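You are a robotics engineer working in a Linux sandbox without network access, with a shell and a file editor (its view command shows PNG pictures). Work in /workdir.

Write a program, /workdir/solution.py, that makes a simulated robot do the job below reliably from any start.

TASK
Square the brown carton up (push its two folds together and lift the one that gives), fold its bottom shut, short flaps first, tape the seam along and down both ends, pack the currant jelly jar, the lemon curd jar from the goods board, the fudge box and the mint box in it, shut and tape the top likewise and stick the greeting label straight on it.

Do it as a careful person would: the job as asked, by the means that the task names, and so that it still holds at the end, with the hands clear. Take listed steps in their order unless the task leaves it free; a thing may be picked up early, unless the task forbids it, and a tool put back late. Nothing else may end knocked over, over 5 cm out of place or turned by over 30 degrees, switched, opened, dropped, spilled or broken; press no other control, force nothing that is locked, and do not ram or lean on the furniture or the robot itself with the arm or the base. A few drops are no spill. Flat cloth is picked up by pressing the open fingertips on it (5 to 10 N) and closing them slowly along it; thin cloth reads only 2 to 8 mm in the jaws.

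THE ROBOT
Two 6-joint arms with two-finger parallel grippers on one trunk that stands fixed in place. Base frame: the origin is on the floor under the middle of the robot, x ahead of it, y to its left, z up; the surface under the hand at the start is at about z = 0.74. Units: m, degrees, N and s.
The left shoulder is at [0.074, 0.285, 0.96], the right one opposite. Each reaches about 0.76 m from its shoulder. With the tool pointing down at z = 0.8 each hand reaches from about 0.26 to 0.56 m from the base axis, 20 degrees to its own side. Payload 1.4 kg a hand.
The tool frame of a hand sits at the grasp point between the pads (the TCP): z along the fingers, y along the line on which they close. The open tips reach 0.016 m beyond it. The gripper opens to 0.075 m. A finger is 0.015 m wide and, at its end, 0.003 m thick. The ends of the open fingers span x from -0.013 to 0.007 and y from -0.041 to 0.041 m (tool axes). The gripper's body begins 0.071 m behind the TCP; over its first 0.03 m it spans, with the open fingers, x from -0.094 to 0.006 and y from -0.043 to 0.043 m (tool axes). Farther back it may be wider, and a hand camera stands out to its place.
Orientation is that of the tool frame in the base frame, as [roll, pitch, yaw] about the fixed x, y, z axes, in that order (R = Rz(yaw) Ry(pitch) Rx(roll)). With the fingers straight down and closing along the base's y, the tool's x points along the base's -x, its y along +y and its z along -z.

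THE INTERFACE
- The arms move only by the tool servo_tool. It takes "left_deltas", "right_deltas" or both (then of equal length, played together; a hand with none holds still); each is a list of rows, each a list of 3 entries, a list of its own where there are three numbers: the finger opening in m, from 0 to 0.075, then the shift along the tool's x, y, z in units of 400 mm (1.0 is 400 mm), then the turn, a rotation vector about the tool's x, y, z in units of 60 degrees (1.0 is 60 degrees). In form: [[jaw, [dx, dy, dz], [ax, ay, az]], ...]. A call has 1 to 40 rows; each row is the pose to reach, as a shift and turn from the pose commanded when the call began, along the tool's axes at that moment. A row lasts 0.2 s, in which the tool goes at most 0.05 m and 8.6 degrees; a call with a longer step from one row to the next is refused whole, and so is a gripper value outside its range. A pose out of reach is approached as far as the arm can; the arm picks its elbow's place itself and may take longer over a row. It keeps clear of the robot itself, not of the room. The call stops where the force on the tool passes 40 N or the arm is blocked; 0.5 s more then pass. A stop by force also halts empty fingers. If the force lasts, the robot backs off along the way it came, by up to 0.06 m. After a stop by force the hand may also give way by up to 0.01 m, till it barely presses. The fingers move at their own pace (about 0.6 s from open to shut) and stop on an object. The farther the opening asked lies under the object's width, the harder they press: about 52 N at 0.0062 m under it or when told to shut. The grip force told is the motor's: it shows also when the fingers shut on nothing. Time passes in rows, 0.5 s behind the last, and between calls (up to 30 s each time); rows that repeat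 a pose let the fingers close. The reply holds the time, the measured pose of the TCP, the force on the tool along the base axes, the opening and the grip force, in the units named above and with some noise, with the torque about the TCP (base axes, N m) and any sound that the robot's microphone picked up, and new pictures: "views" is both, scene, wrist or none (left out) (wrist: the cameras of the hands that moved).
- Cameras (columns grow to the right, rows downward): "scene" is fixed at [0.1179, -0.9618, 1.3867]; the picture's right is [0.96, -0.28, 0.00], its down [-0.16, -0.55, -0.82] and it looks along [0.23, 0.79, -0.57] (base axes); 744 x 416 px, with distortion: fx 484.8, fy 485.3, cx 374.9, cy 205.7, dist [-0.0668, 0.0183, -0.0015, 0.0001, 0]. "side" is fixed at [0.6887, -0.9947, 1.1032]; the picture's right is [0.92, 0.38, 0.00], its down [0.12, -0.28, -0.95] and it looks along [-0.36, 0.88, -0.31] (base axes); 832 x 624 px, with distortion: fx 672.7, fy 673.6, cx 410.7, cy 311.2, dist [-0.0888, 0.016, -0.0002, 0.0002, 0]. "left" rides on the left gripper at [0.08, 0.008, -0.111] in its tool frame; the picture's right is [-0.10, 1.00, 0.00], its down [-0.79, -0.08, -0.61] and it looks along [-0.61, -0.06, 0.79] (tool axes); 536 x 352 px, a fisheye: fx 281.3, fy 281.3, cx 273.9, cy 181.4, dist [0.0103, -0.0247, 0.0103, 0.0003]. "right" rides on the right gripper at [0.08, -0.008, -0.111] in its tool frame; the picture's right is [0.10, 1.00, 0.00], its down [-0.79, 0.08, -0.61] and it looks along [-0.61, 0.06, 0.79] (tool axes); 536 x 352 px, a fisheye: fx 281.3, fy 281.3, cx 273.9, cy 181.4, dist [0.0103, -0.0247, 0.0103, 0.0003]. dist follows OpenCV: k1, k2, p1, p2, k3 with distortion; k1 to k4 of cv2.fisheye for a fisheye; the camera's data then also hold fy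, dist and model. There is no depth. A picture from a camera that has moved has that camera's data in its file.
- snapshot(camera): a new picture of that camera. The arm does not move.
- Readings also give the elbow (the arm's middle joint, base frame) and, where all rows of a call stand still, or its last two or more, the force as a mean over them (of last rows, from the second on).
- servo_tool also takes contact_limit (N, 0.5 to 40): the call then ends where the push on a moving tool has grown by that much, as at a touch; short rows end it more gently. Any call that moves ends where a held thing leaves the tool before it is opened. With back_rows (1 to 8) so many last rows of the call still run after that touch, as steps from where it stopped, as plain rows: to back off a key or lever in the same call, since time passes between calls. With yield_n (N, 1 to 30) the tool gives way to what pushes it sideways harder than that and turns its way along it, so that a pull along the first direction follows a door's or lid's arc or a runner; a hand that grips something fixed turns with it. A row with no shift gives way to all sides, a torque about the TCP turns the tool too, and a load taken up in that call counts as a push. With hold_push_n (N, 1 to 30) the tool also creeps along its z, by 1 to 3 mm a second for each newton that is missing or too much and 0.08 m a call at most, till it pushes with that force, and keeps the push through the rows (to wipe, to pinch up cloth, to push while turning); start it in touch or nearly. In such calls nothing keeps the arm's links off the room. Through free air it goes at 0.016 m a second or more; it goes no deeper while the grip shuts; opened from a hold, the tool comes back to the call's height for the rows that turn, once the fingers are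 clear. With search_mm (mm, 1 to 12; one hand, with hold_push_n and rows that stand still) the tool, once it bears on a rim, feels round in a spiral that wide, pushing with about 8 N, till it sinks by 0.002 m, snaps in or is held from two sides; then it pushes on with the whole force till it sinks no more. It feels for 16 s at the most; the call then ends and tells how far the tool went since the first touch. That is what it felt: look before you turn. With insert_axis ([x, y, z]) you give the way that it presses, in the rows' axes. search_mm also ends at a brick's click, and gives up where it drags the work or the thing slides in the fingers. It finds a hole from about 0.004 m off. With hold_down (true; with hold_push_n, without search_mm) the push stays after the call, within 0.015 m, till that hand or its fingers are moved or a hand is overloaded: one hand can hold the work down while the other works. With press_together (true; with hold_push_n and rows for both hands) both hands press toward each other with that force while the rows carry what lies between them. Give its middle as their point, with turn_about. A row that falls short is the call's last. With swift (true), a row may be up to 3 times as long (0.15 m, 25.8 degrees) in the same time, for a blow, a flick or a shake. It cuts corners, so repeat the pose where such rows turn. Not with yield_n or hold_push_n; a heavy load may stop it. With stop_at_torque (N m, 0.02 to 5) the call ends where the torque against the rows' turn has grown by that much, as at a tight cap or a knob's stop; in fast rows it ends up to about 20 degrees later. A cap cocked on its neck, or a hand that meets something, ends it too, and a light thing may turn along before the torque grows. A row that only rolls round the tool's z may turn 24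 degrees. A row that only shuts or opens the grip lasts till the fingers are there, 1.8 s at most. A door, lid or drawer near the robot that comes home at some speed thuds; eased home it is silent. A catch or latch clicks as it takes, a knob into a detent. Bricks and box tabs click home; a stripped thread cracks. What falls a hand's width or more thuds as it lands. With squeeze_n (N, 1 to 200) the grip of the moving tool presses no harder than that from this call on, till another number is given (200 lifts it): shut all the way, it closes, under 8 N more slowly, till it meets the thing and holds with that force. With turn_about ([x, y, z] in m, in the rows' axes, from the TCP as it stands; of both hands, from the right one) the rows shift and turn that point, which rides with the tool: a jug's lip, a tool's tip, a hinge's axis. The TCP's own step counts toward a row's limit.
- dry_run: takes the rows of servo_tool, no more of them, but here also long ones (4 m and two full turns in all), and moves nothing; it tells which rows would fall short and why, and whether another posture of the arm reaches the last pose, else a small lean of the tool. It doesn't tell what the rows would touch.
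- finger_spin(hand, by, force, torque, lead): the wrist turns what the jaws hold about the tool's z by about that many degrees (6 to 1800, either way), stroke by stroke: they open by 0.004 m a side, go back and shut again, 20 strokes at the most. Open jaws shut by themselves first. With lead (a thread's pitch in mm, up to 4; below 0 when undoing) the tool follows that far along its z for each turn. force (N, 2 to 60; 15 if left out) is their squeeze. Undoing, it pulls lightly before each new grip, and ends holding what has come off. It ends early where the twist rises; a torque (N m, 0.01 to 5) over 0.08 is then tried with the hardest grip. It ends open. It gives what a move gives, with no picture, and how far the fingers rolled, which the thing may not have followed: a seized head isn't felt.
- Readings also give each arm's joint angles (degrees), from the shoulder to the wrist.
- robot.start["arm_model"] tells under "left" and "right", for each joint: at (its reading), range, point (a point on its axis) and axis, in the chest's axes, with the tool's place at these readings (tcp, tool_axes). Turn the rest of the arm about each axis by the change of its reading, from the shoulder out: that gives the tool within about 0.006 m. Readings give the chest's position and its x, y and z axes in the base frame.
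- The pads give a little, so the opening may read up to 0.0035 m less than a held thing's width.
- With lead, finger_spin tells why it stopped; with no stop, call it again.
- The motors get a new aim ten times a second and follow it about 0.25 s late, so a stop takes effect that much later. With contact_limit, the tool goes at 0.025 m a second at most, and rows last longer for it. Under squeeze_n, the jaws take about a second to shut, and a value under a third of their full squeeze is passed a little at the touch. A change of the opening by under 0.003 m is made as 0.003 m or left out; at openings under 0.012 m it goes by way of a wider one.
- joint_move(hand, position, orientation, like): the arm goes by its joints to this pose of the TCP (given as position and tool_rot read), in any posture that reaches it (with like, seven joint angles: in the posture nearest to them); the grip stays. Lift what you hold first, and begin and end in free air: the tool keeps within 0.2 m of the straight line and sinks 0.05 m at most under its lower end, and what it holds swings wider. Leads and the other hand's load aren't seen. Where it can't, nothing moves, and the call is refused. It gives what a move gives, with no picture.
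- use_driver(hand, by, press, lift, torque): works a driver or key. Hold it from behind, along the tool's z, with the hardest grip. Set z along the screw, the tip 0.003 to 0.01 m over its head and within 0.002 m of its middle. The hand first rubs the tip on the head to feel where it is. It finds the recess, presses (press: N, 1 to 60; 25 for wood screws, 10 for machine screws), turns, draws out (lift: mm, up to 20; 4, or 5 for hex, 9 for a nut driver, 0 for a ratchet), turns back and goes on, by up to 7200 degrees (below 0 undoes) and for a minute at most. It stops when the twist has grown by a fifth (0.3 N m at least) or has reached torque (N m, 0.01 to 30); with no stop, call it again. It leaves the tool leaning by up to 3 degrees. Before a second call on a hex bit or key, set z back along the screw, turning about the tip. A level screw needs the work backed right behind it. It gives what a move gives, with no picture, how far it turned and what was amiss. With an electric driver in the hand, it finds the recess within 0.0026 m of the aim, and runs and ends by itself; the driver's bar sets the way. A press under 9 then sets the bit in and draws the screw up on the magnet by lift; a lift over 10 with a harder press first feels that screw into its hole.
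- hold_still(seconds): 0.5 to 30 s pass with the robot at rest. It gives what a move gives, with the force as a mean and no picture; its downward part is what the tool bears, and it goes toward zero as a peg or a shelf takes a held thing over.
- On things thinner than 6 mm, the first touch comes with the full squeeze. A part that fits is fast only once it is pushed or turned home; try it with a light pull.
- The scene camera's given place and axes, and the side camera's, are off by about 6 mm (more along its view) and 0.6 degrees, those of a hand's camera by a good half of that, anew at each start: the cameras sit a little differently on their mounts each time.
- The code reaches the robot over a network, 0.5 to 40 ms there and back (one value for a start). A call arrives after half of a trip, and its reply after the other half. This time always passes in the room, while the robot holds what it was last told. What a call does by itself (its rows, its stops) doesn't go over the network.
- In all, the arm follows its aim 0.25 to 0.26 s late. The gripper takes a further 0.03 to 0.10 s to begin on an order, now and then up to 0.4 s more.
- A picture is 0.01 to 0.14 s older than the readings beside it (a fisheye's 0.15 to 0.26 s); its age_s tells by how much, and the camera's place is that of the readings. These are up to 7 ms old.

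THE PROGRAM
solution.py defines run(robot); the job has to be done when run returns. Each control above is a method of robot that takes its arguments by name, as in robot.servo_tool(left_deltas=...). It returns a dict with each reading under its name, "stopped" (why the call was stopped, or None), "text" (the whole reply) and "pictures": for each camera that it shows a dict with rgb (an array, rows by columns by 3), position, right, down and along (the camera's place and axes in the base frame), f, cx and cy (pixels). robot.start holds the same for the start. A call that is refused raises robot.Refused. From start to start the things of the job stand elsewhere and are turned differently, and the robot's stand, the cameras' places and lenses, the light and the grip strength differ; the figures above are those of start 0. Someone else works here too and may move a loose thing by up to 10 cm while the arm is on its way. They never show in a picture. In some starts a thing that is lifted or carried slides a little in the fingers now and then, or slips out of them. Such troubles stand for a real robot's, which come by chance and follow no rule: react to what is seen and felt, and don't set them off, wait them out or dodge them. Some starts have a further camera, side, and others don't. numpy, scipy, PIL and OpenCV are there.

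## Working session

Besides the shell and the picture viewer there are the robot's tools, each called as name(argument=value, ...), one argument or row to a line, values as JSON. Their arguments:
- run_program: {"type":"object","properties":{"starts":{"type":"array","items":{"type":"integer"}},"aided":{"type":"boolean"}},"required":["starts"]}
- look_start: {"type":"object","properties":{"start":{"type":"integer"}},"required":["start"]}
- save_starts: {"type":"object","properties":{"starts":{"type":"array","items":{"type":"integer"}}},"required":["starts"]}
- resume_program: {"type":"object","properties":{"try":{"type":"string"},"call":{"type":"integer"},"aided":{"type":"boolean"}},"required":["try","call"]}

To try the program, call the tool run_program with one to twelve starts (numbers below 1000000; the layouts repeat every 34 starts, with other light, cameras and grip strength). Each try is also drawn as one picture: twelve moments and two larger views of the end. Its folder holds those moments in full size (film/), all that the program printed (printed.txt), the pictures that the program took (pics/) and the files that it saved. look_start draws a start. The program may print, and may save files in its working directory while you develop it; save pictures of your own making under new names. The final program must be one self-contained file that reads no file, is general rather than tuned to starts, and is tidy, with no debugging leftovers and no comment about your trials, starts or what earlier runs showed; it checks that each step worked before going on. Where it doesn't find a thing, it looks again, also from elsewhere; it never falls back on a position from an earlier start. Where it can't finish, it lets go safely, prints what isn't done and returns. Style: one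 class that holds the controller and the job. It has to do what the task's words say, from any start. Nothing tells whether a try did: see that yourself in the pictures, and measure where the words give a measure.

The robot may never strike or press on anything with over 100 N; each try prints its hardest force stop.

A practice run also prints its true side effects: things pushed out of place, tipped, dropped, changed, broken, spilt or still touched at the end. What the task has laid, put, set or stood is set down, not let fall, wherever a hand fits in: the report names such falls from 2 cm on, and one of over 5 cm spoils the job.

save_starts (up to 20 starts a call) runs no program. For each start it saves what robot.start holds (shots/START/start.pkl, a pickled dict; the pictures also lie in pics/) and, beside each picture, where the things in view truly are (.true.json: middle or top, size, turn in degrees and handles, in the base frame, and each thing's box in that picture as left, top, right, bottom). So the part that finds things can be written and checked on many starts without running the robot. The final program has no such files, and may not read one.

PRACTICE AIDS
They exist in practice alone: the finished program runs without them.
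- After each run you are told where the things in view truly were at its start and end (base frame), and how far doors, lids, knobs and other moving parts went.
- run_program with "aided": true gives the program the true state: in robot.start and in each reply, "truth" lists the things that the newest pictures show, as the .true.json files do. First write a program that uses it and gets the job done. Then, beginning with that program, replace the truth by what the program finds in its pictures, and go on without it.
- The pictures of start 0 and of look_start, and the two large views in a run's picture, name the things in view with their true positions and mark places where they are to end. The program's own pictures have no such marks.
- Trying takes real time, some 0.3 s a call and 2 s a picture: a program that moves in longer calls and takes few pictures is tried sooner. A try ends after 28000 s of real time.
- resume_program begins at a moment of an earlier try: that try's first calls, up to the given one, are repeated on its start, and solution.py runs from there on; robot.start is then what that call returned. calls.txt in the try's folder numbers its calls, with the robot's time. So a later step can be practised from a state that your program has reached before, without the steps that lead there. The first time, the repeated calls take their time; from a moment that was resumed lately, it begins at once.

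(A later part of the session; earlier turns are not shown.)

View /workdir/tmp/m1.png

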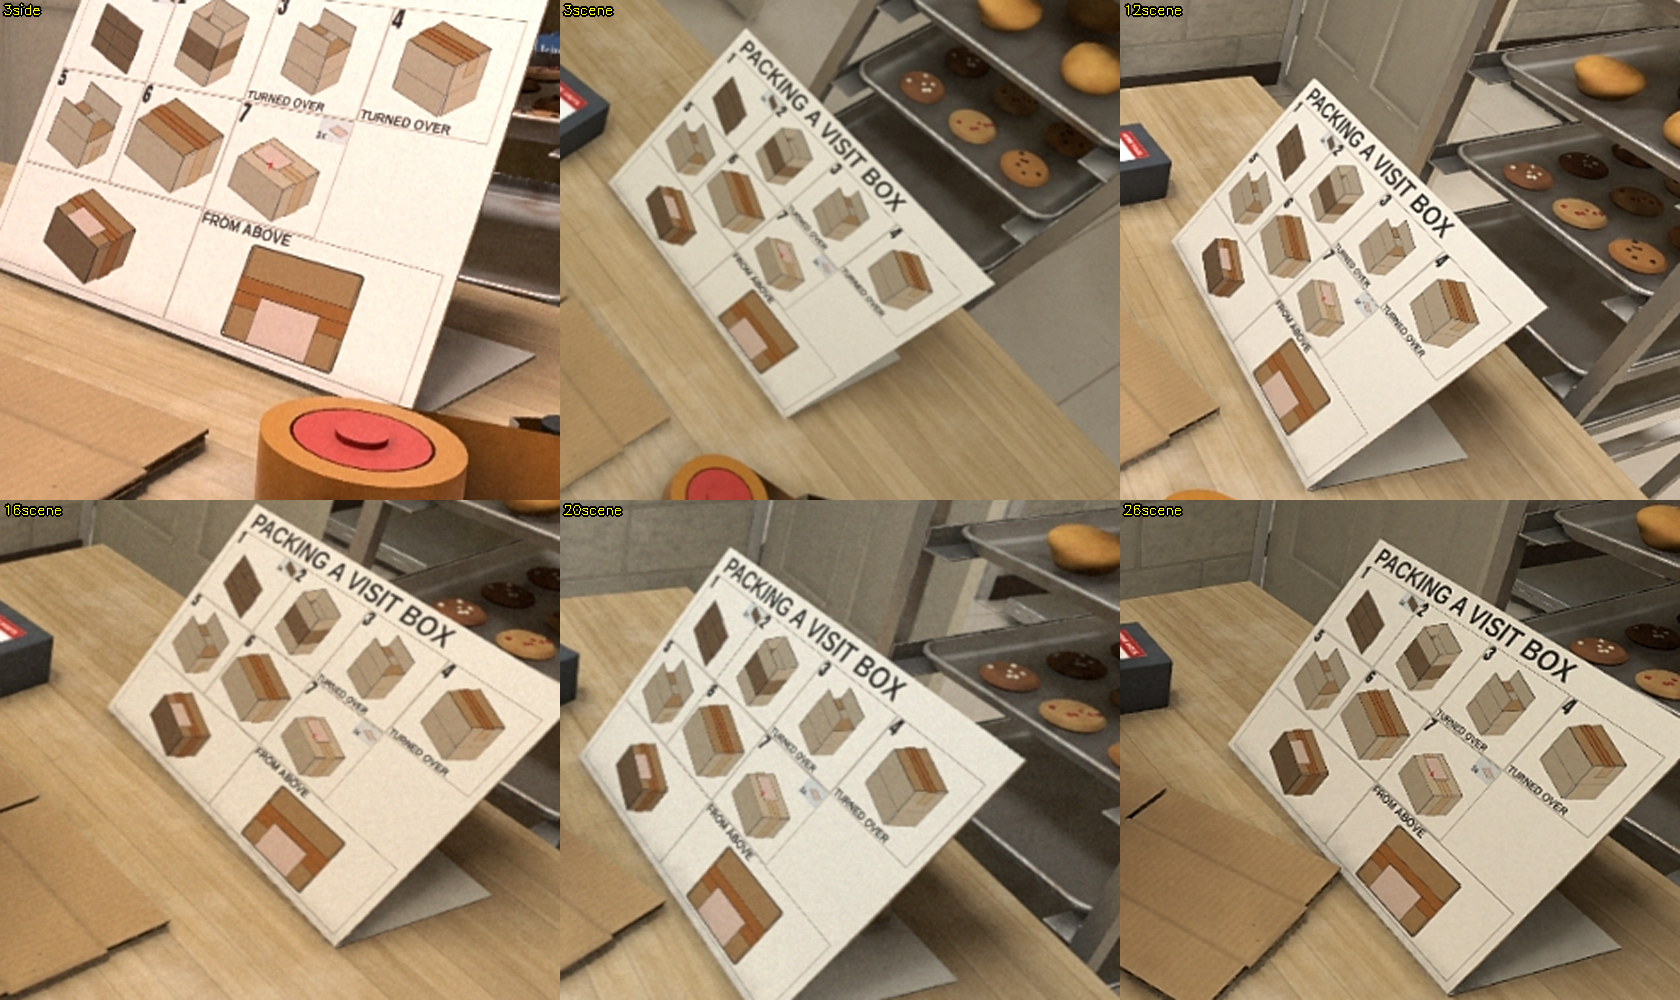

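```bash
cd /workdir; ls; ls src dev; wc -l src/* dev/*.py
```

```text
dev
pics
runs
shots
solution.py
src
start0
tmp
dev:
__pycache__
ba.py
ba2.py
ba3.py
build.py
dry.py
e_square.py
exp.py
lay.py
lib.py
mont.py
packer.py
show.py
t1.py
t10.py
t11.py
t12.py
t13.py
t14.py
t15.py
t16.py
t2.py
t3.py
t4.py
t5.py
t6.py
t7.py
t8.py
t9.py
tab.py
tab2.py

src:
00_head.py
10_kin.py
20_move.py
30_cam.py
40_cal.py
99_tail.py
   146 src/00_head.py
   203 src/10_kin.py
   143 src/20_move.py
    92 src/30_cam.py
    81 src/40_cal.py
     3 src/99_tail.py
    34 dev/ba.py
    36 dev/ba2.py
    33 dev/ba3.py
     4 dev/build.py
    22 dev/dry.py
    22 dev/e_square.py
   265 dev/exp.py
     9 dev/lay.py
   186 dev/lib.py
    14 dev/mont.py
   668 dev/packer.py
    13 dev/show.py
    12 dev/t1.py
    24 dev/t10.py
    13 dev/t11.py
     9 dev/t12.py
    26 dev/t13.py
    14 dev/t14.py
    14 dev/t15.py
    20 dev/t16.py
    16 dev/t2.py
    29 dev/t3.py
    53 dev/t4.py
    30 dev/t5.py
    24 dev/t6.py
    51 dev/t7.py
    46 dev/t8.py
    14 dev/t9.py
    15 dev/tab.py
    14 dev/tab2.py
  2398 total
```

```bash
cd /workdir; cat src/00_head.py src/10_kin.py src/20_move.py
```

```text
"""Erect, tape, pack, seal and label a carton with a two-armed robot.

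All planning is done in true base coordinates. The joint readings carry constant offsets, which are
measured from overlapping pictures at the outset and are taken out of every reading and command.
"""
import itertools
from types import SimpleNamespace

import cv2
import numpy as np
from scipy.optimize import least_squares
from scipy.spatial.transform import Rotation

HANDS = ("left", "right")
SIDE = {"left": -1.0, "right": 1.0}
TABLE = 0.74
EX, EY, UP = np.eye(3)
DOWN = np.diag([-1.0, 1.0, -1.0])

# The arm: link lengths (m), the forearm's crook, the TCP seen from the wrist's centre, joint ranges.
UPPER_ARM, FOREARM, WRIST, CROOK = 0.264, 0.2522, 0.074, np.radians(13.76)
SHOULDER_OUT, SHOULDER_Z = 0.02, 0.96
WRIST_TO_TCP = np.array([0.044, 0.0, 0.1662])
JOINT_RANGE = np.radians([[-148, 173], [-88, 118], [2, 175], [-88, 88], [2, 178], [-118, 118]])
WORKING_RANGE = np.radians([[-110, 120], [-88, 118], [30, 175], [-88, 88], [12, 168], [-118, 118]])
JOINT_STIFFNESS = np.array([80.0, 80.0, 80.0, 10.0, 10.0, 10.0])
JOINT_FLEX = np.radians([0.0, 0.04, 0.04, 0.45, 0.9, 0.0])
JOINT_PLAY = np.radians([0.13, 0.04, 0.02, 0.02, 0.04, 0.03])
JOINT_LAG = np.radians([0.17, 0.45, 0.43, 0.33, 0.3, 0.3])
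TIP = 0.015
OPEN = 0.075


class Unfinished(Exception):
    """A step did not work and cannot be mended."""


def unit(v):
    v = np.asarray(v, float)
    return v / np.linalg.norm(v, axis=-1, keepdims=True)


def rotation(vector):
    return Rotation.from_rotvec(np.asarray(vector, float)).as_matrix()


def rotvec(matrix):
    return Rotation.from_matrix(matrix).as_rotvec()


def spin(axis, degrees):
    """Rotation about coordinate axis 0, 1 or 2; degrees may be an array."""
    a = np.radians(degrees)
    out = np.zeros(np.shape(a) + (3, 3))
    i, j = (axis + 1) % 3, (axis + 2) % 3
    out[..., axis, axis] = 1
    out[..., i, i] = out[..., j, j] = np.cos(a)
    out[..., j, i] = np.sin(a)
    out[..., i, j] = -np.sin(a)
    return out


def pose(position=(0, 0, 0), matrix=np.eye(3)):
    position, matrix = np.asarray(position, float), np.asarray(matrix, float)
    out = np.zeros(np.broadcast_shapes(position.shape[:-1], matrix.shape[:-2]) + (4, 4))
    out[..., :3, :3], out[..., :3, 3], out[..., 3, 3] = matrix, position, 1
    return out


def inverse(frame):
    return np.linalg.inv(frame)


def place(frame, points):
    """Points given in a frame, in the frame's parent."""
    return np.asarray(points, float) @ frame[:3, :3].T + frame[:3, 3]


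def shifted(frame, by):
    out = np.array(frame)
    out[..., :3, 3] += by
    return out


def blend(a, b, t):
    turn = rotation(rotvec(b[:3, :3] @ a[:3, :3].T) * t)
    return pose(a[:3, 3] + (b[:3, 3] - a[:3, 3]) * t, turn @ a[:3, :3])


def aim(z, x):
    """Tool axes with the fingers along z and the flat side as near to x as that allows."""
    z = unit(z)
    y = unit(np.cross(z, x))
    return np.stack([np.cross(y, z), y, np.broadcast_to(z, y.shape)], -1)


def attitude(yaw=0.0, pitch=0.0, roll=0.0, lean=0.0):
    """Tool axes: fingers down, pitched toward the heading yaw, leaned sideways, rolled about themselves."""
    return spin(2, yaw) @ spin(1, -np.asarray(pitch)) @ spin(0, lean) @ DOWN @ spin(2, roll)


def tip_at(point, axes):
    """Tool pose that has the fingertips at a point."""
    return pose(np.asarray(point, float) - TIP * axes[..., 2], axes)


def heading(v):
    return np.degrees(np.arctan2(v[1], v[0]))


def wrap(degrees, period=360.0):
    return (degrees + period / 2) % period - period / 2


def block(frame, size, rounding=0.0):
    """An obstacle: a box about a frame, its upright edges rounded."""
    return SimpleNamespace(frame=frame, half=np.asarray(size, float) / 2, rounding=rounding)


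class CartonPacker:
    """The controller and the job."""

    def __init__(self, robot):
        self.robot = robot
        self.reply = robot.start
        self.base = {h: np.array([0.06, -0.3 * SIDE[h], 0.0]) for h in HANDS}
        self.offset = {h: np.zeros(6) for h in HANDS}
        self.stand = {h: np.eye(4) for h in HANDS}
        self.load = {h: None for h in HANDS}
        self.sense = {h: np.zeros(6) for h in HANDS}
        self.push = {h: np.zeros(3) for h in HANDS}
        self.bearing = {h: TIP * UP for h in HANDS}
        self.sent = {h: self.read_pose(h) for h in HANDS}
        self.goal = {h: self.joints(h) for h in HANDS}
        self.trim = {h: np.zeros(6) for h in HANDS}
        self.jaw = {h: OPEN for h in HANDS}
        self.mount = {}
        self.fixed = {}
        self.obstacles = {
            "table": block(pose([0.6, 0, TABLE - 0.1]), [0.9, 2.0, 0.2]),
            "plate": block(pose([0.04, 0, 0.851]), [0.264, 1.0, 0.076]),
            "left shoulder": block(pose(self.base["left"] + 0.92 * UP), [0.15, 0.15, 0.16], 0.075),
            "right shoulder": block(pose(self.base["right"] + 0.92 * UP), [0.15, 0.15, 0.16], 0.075),
            "mast": block(pose([0.0, 0, 1.3]), [0.07, 0.07, 0.9], 0.035),
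        }

    # ------------------------------------------------------------------ kinematics

    def chain(self, hand, q):
        """Tool pose, joint places and joint axes for joint angles of any leading shape."""
        q = np.asarray(q, float)
        side, d = SIDE[hand], np.degrees(q)
        turn = spin(2, side * d[..., 0])
        out, across = turn[..., 0], turn[..., 1]

        def link(length, angle):
            return length * (np.sin(angle)[..., None] * out + np.cos(angle)[..., None] * UP)

        shoulder = self.base[hand] + SHOULDER_OUT * out + SHOULDER_Z * UP
        elbow = shoulder + link(UPPER_ARM, q[..., 1])
        wrist = elbow + link(FOREARM, q[..., 1] + q[..., 2] - CROOK)
        centre = wrist + link(WRIST, q[..., 1:4].sum(-1))
        pitched = turn @ spin(1, d[..., 1:4].sum(-1) - 180)
        axes = pitched @ spin(0, side * (90 - d[..., 4])) @ DOWN @ spin(2, side * d[..., 5])
        places = np.stack([shoulder - SHOULDER_OUT * out, shoulder, elbow, wrist, centre, centre], -2)
        turns = np.stack([side * turn[..., 2], across, across, across, -side * pitched[..., 0], side * axes[..., 2]], -2)
        stand = self.stand[hand]
        return stand @ pose(centre + axes @ WRIST_TO_TCP, axes), place(stand, places), turns @ stand[:3, :3].T

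    def forward(self, hand, q):
        return self.chain(hand, q)[0]

    def solve(self, hand, tool):
        """Joint angles for tool poses, and how far (degrees) they stay inside their ranges."""
        tool = inverse(self.stand[hand]) @ tool
        side, axes = SIDE[hand], tool[..., :3, :3]
        centre = tool[..., :3, 3] - axes @ WRIST_TO_TCP - self.base[hand]
        azimuth = np.arctan2(centre[..., 1], centre[..., 0])
        local = np.swapaxes(spin(2, np.degrees(azimuth)), -1, -2) @ axes
        q5 = np.arccos(np.clip(side * local[..., 1, 2], -1, 1))
        pitch = np.arctan2(local[..., 0, 2], local[..., 2, 2]) % (2 * np.pi)
        r = np.hypot(centre[..., 0], centre[..., 1]) - SHOULDER_OUT - WRIST * np.sin(pitch)
        z = centre[..., 2] - SHOULDER_Z - WRIST * np.cos(pitch)
        cosine = (r * r + z * z - UPPER_ARM ** 2 - FOREARM ** 2) / (2 * UPPER_ARM * FOREARM)
        bend = np.arccos(np.clip(cosine, -1, 1))
        q2 = np.arctan2(r, z) - np.arctan2(FOREARM * np.sin(bend), UPPER_ARM + FOREARM * np.cos(bend))
        rest = spin(1, np.degrees(pitch) - 180) @ spin(0, side * (90 - np.degrees(q5))) @ DOWN
        roll = np.swapaxes(rest, -1, -2) @ local
        q6 = side * np.arctan2(roll[..., 1, 0], roll[..., 0, 0])
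        q = np.stack([side * azimuth, q2, bend + CROOK, pitch - q2 - bend - CROOK, q5, q6], -1)
        read = q - self.offset[hand]
        margin = np.degrees(np.minimum(read - WORKING_RANGE[:, 0], WORKING_RANGE[:, 1] - read).min(-1))
        return q, margin - 200 * np.maximum(cosine - 1, 0)

    def jacobian(self, hand, q):
        tool, places, turns = self.chain(hand, q)
        return np.vstack([np.cross(turns, tool[:3, 3] - places).T, turns.T])

    def read_pose(self, hand):
        turn = Rotation.from_euler("xyz", self.reply[hand + "_tool_rot"], degrees=True)
        return pose(self.reply[hand + "_position"], turn.as_matrix())

    def joints(self, hand):
        """True joint angles now."""
        read = self.solve(hand, self.stand[hand] @ self.read_pose(hand))[0]
        return read + self.offset[hand] + self.give(hand, read)

    def give(self, hand, q):
        """What the joints yield beyond their motors, to weight and to play."""
        tool, places, turns = self.chain(hand, q)
        weights = [(1.2, (places[1] + places[2]) / 2, 1), (1.0, (places[2] + places[3]) / 2, 2),
                   (0.6, places[4], 3), (0.8, place(tool, [-0.03, 0, -0.1]), 5)]
        torque = sum(-9.81 * mass * np.cross(turns, centre - places)[:, 2] * (np.arange(6) <= last)
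                     for mass, centre, last in weights)
        return JOINT_FLEX * (torque - self.burden(hand, q)) - JOINT_PLAY * self.sense[hand]

    def burden(self, hand, q):
        """Joint torques that bear the hand's load and make its push."""
        tool, places, turns = self.chain(hand, q)
        forces = [(self.push[hand], self.bearing[hand])]
        if self.load[hand] is not None:
            forces.append((9.81 * self.load[hand].mass * UP, self.load[hand].centre))
        return sum(np.cross(turns, place(tool, point) - places) @ force for force, point in forces)

    def tool(self, hand):
        """True tool pose now."""
        return self.forward(hand, self.joints(hand))

    def aimed(self, hand):
        """The tool pose last asked for."""
        return self.forward(hand, self.goal[hand])

    def width(self, hand):
        return self.reply[hand + "_width"]

    # ------------------------------------------------------------------ clearance

    @staticmethod
    def hand_balls(jaw):
        """Balls (x, y, z, radius in tool axes) that cover the gripper; the fingertips come first."""
        finger = [(0, 0.0015, 0.012, 0.003), (-0.004, 0.0015, 0.004, 0.004), (0.002, 0.002, -0.008, 0.004),
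                  (-0.018, 0.002, -0.008, 0.004), (0, 0.003, -0.022, 0.006), (-0.015, 0.003, -0.022, 0.006),
                  (-0.031, 0.003, -0.022, 0.006)]
        finger += [(x, 0.009, -0.04, 0.009) for x in (-0.003, -0.025, -0.047)]
        finger += [(x, 0.019, -0.058, 0.01) for x in np.linspace(-0.004, -0.084, 5)]
        balls = [(x, s * (jaw / 2 + y), z, r) for x, y, z, r in finger for s in (-1, 1)]
        balls += [(x, y, -0.07, 0.012) for x in np.linspace(-0.006, -0.082, 4) for y in (-0.032, 0, 0.032)]
        balls += [(-0.085, 0, -0.097, 0.015)] + [(-0.044, 0, z, 0.031) for z in (-0.1, -0.13, -0.16)]
        balls += [(x, 0, -0.122, 0.009) for x in (0, 0.02, 0.04, 0.06)] + [(0.087, 0, -0.12, 0.02)]
        return np.array(balls)

    def arm_balls(self, hand, q, jaw=None, skip=0):
        """Centres and radii of balls that cover the hand, its load and the arm."""
        tool, places, turns = self.chain(hand, q)
        local = self.hand_balls(self.jaw[hand] if jaw is None else jaw)[skip:]
        if self.load[hand] is not None:
            local = np.vstack([local, self.load[hand].balls])
        centres = np.einsum("...ij,nj->...ni", tool[..., :3, :3], local[:, :3]) + tool[..., None, :3, 3]
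        shoulder, elbow, wrist, centre = (places[..., i, :] for i in range(1, 5))
        motor = -SIDE[hand] * turns[..., 4, :]
        arm = [(centre + 0.045 * motor, 0.036), (centre + 0.068 * motor, 0.035), (wrist, 0.045),
               ((wrist + centre) / 2, 0.035), ((shoulder + elbow) / 2, 0.04)]
        arm += [(elbow + (wrist - elbow) * t, 0.05) for t in (0, 0.25, 0.5, 0.75)]
        return (np.concatenate([centres, np.stack([p for p, _ in arm], -2)], -2),
                np.r_[local[:, 3], [r for _, r in arm]])

    @staticmethod
    def distance(points, box):
        p = np.abs((points - box.frame[:3, 3]) @ box.frame[:3, :3]) - box.half
        flat = p[..., :2] + box.rounding
        flat = np.linalg.norm(np.maximum(flat, 0), axis=-1) + np.minimum(flat.max(-1), 0) - box.rounding
        return np.hypot(np.maximum(flat, 0), np.maximum(p[..., 2], 0)) + np.minimum(np.maximum(flat, p[..., 2]), 0)

    def clearance(self, hand, q, jaw=None, skip=0, ignore=(), other=True, extra=()):
        """Least distance of an arm from the obstacles and the other arm; skip leaves out the first balls."""
        centres, radii = self.arm_balls(hand, q, jaw, skip)
        boxes = [box for name, box in self.obstacles.items() if not name.startswith(tuple(ignore))]
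        gap = np.min([(self.distance(centres, box) - radii).min(-1) for box in boxes + list(extra)], 0)
        if other is not False:
            mate = HANDS[1 - HANDS.index(hand)]
            theirs, sizes = self.arm_balls(mate, self.goal[mate] if other is True else other, skip=14)
            big, large = radii > 0.009, sizes > 0.009
            apart = np.linalg.norm(centres[..., big, None, :] - theirs[..., None, large, :], axis=-1)
            gap = np.minimum(gap, (apart - radii[big, None] - sizes[large]).min((-1, -2)) - 0.01)
        return gap

    def choose(self, hand, tools, cost=0.0, enough=0.02, **options):
        """Index and worth (m of clearance, roughly) of the best of several pose sequences [option, step]."""
        q, margin = self.solve(hand, tools)
        margin = margin.min(-1)
        jump = np.degrees(np.abs(np.diff(q, axis=1)).max((1, 2))) if q.shape[1] > 1 else 0 * margin
        worth = np.minimum(margin - 10, 0) * 0.0015 - cost - (margin < 1.5) - (jump > 120)
        best, best_worth = int(np.argmax(worth)), -np.inf
        order = np.argsort(-worth)
        for start in range(0, len(order), 40):
            part = order[start:start + 40]
            if worth[part[0]] + enough <= best_worth:
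                break
            total = worth[part] + np.minimum(self.clearance(hand, q[part], **options).min(-1), enough)
            if total.max() > best_worth:
                best, best_worth = int(part[np.argmax(total)]), total.max()
        return best, best_worth + np.broadcast_to(cost, worth.shape)[best]

    def route(self, hand, target, **options):
        """Joint-space corners of a clear way from the present goal to the target joints."""
        ends = np.array([self.goal[hand], target])
        gaps, tips = self.clearance(hand, ends, **options), self.forward(hand, ends)[:, :3, 3]
        low = np.minimum(WORKING_RANGE[:, 0] + self.offset[hand] + 0.05, ends.min(0))
        high = np.maximum(WORKING_RANGE[:, 1] + self.offset[hand] - 0.05, ends.max(0))
        rng = np.random.default_rng(0)

        def advance(a, b, room):
            """How far the straight way from a to b is clear; close to either end less room will do."""
            q = np.linspace(a, b, int(np.abs(b - a).max() / 0.04) + 2)
            away = np.linalg.norm(self.forward(hand, q)[:, None, :3, 3] - tips, axis=-1)
            want = np.minimum(room, (gaps - 0.002 + 0.15 * away).min(1))
            blocked = np.flatnonzero(self.clearance(hand, q, **options) < want)
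            return b if not len(blocked) else q[max(blocked[0] - 2, 0)]

        def backed_off(q, back, up):
            tool = self.forward(hand, q)
            moved, margin = self.solve(hand, shifted(tool, up * UP - back * tool[:3, 2]))
            return moved if margin > 1 else q

        def searched(room):
            steps = [(0, 0.04), (0.04, 0), (0.03, 0.08), (0.1, 0), (0.04, 0.15), (0.06, 0.24)]
            trees = [[[q]] + [[q, advance(q, backed_off(q, *step), room)] for step in steps] for q in ends]
            for first, last in sorted(itertools.product(*trees), key=lambda ways: len(ways[0]) + len(ways[1])):
                if advance(first[-1], last[-1], room) is last[-1]:
                    return first + last[::-1]
            for turn in range(400):
                wish = np.clip(ends[0] + (ends[1] - ends[0]) * rng.uniform(0, 1, 6) + rng.normal(0, 0.5, 6), low, high)
                for tree in trees[::1 if turn % 2 else -1]:
                    way = min(tree, key=lambda way: np.linalg.norm((way[-1] - wish) * [3, 3, 2, 1, 1, 0.6]))
                    wish, aimed = advance(way[-1], wish, room), wish
                    tree.append(way + [wish])
                if wish is aimed:
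                    return trees[0][-1] + trees[1][-1][-2::-1]
            return None

        for room in (0.025, 0.012):
            corners = searched(room)
            if corners:
                way = [corners.pop(0)]
                while corners:
                    last = max(i for i, q in enumerate(corners) if i == 0 or advance(way[-1], q, room) is q)
                    way, corners = way + [corners[last]], corners[last + 1:]
                return way
        raise Unfinished(f"the {hand} arm has no clear way")
    # ------------------------------------------------------------------ motion

    def command(self, hand, q):
        """The pose to send so that the soft arm comes to rest at the true joint angles q."""
        q = (q - self.offset[hand] - self.give(hand, q) + self.trim[hand] + JOINT_LAG * self.sense[hand]
             + self.burden(hand, q) / JOINT_STIFFNESS)
        q = np.clip(q, JOINT_RANGE[:, 0] + 0.01, JOINT_RANGE[:, 1] - 0.01)
        return inverse(self.stand[hand]) @ self.forward(hand, q)

    def play(self, paths, hold=0, push=None, **options):
        """Run joint paths of equal length, a row for each entry; False if the robot stopped short.

        push gives for each hand the force (N) that it is to exert by the end, or a list of forces along the way.
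        """
        rows = {}
        for hand, path in paths.items():
            rows[hand], last = [], self.goal[hand]
            forces = np.vstack([self.push[hand], (push or {}).get(hand, self.push[hand])])
            for k, q in enumerate(list(path) + [path[-1]] * hold):
                at = (len(forces) - 1) * (k + 1) / len(path)
                self.push[hand] = np.array([np.interp(at, np.arange(len(forces)), part) for part in forces.T])
                self.sense[hand] = np.clip(self.sense[hand] + (q - last) / JOINT_LAG, -1, 1)
                rows[hand].append(self.command(hand, q))
                last = q
        if not self.send(rows, **options):
            return False
        for hand, path in paths.items():
            self.goal[hand] = path[-1]
        return True

    def send(self, rows, **options):
        rows = self.thinned(rows)
        count = len(next(iter(rows.values())))
        size = -(-count // -(-count // 40))
        for first in range(0, count, size):
            deltas = {}
            for hand, poses in rows.items():
                local = inverse(self.sent[hand]) @ np.array(poses[first:first + size])
                deltas[hand + "_deltas"] = [
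                    [float(self.jaw[hand]), (t[:3, 3] / 0.4).tolist(), (np.degrees(rotvec(t[:3, :3])) / 60).tolist()]
                    for t in local]
            self.reply = self.robot.servo_tool(**deltas, **options)
            if self.reply["stopped"] or "out of reach" in self.reply["text"]:
                self.resync(HANDS if self.reply["stopped"] else rows)
                return False
            for hand in rows:
                self.sent[hand] = rows[hand][first:first + size][-1]
        return True

    def thinned(self, rows):
        """The same rows with more put in wherever a step is longer than the robot takes."""
        out = {hand: [] for hand in rows}
        last = {hand: self.sent[hand] for hand in rows}
        for step in zip(*rows.values()):
            step = dict(zip(rows, step))
            count = max(self.row_count(last[hand], step[hand], 0.245, 42) for hand in rows)
            for hand in rows:
                out[hand] += [blend(last[hand], step[hand], (i + 1) / count) for i in range(count)]
            last = step
        return out

    @staticmethod
    def row_count(a, b, speed, turn_speed):
        shift = np.linalg.norm(b[:3, 3] - a[:3, 3]) / speed
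        turn = np.degrees(np.linalg.norm(rotvec(b[:3, :3] @ a[:3, :3].T))) / turn_speed
        return max(1, int(np.ceil(max(shift, turn) / 0.2 - 1e-6)))

    def resync(self, hands):
        """After a stop the robot's aim is about where the arm stands."""
        for hand in hands:
            self.push[hand] = np.zeros(3)
            self.sent[hand], self.goal[hand] = self.read_pose(hand), self.joints(hand)
            self.trim[hand], self.sense[hand] = np.zeros(6), np.zeros(6)

    def line(self, left=None, right=None, speed=0.1, turn_speed=35, **options):
        """Move through tool poses in straight pieces; given both, the hands keep in step."""
        stops = {h: np.reshape(p, (-1, 4, 4)) for h, p in zip(HANDS, (left, right)) if p is not None}
        paths, last = {h: [] for h in stops}, {h: self.aimed(h) for h in stops}
        for step in zip(*stops.values()):
            step = dict(zip(stops, step))
            count = max(self.row_count(last[h], step[h], speed, turn_speed) for h in stops)
            for h in stops:
                q, margin = self.solve(h, np.array([blend(last[h], step[h], (i + 1) / count) for i in range(count)]))
                if margin.min() < -6:
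                    raise Unfinished(f"a place is out of the {h} arm's reach")
                paths[h] += list(q)
            last = step
        return self.play(paths, **options)

    def sweep(self, corners, speed=0.22, **options):
        """Move one or both arms through joint-space corners."""
        paths = {}
        for hand, points in corners.items():
            q = np.vstack([np.linspace(a, b, 30)[1:] for a, b in zip(points, points[1:])])
            q = np.vstack([points[0], q])
            tools = self.forward(hand, q)
            shift = np.linalg.norm(np.diff(tools[:, :3, 3], axis=0), axis=1) / speed
            turn = np.linalg.norm(rotvec(tools[1:, :3, :3] @ np.swapaxes(tools[:-1, :3, :3], 1, 2)), axis=1) / 0.68
            paths[hand] = (q, np.r_[0, np.cumsum(np.maximum(shift, turn) + 1e-9)])
        count = int(max(clock[-1] for _, clock in paths.values()) / 0.2) + 1
        return self.play({hand: np.array([np.interp(np.linspace(0, clock[-1], count + 1)[1:], clock, q[:, j])
                                          for j in range(6)]).T for hand, (q, clock) in paths.items()}, **options)

    def go(self, hand, tool, jaw=None, speed=0.22, hold=0, **options):
        """Bring a hand to a pose by a way that keeps clear of all obstacles."""
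        target, margin = self.solve(hand, tool)
        if margin < -2:
            raise Unfinished(f"a place is out of the {hand} arm's reach")
        widest = self.jaw[hand] if jaw is None else max(jaw, self.jaw[hand])
        corners = self.route(hand, target, jaw=widest, **options)
        self.jaw[hand] = self.jaw[hand] if jaw is None else jaw
        self.trim[hand] = np.zeros(6)
        if not self.sweep({hand: corners}, speed, hold=hold):
            raise Unfinished(f"the {hand} arm was stopped on its way")

    def settle(self, *hands, within=0.002, tries=2):
        """Shake the joints' friction out of free hands until they stand where they were asked to."""
        for attempt in range(tries):
            off = [h for h in hands if np.linalg.norm(self.miss(h)) > within]
            if not off:
                return
            rows = {}
            for hand in off:
                self.trim[hand] += 0.6 * (self.goal[hand] - self.joints(hand)) * (attempt > 0)
                way = np.where(self.sense[hand] < 0, -1, 1)
                self.sense[hand] = np.zeros(6)
                rows[hand] = [self.command(hand, self.goal[hand] - size * way * JOINT_LAG)
                              for size in (2.3, -2.3, 1.8, -1.5, 1.2, -1.0, 0)]
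            self.send(rows)

    def lean(self, rows=4, **push):
        """Let standing hands exert forces."""
        return self.play({hand: [self.goal[hand]] * rows for hand in push}, push=push)

    def miss(self, hand):
        """How far the tool stands from where it was asked to."""
        return self.tool(hand)[:3, 3] - self.aimed(hand)[:3, 3]

    def grip(self, hand, jaw, rows=4, **options):
        self.jaw[hand] = jaw
        self.play({hand: [self.goal[hand]]}, hold=rows - 1, **options)
        return self.width(hand)
```

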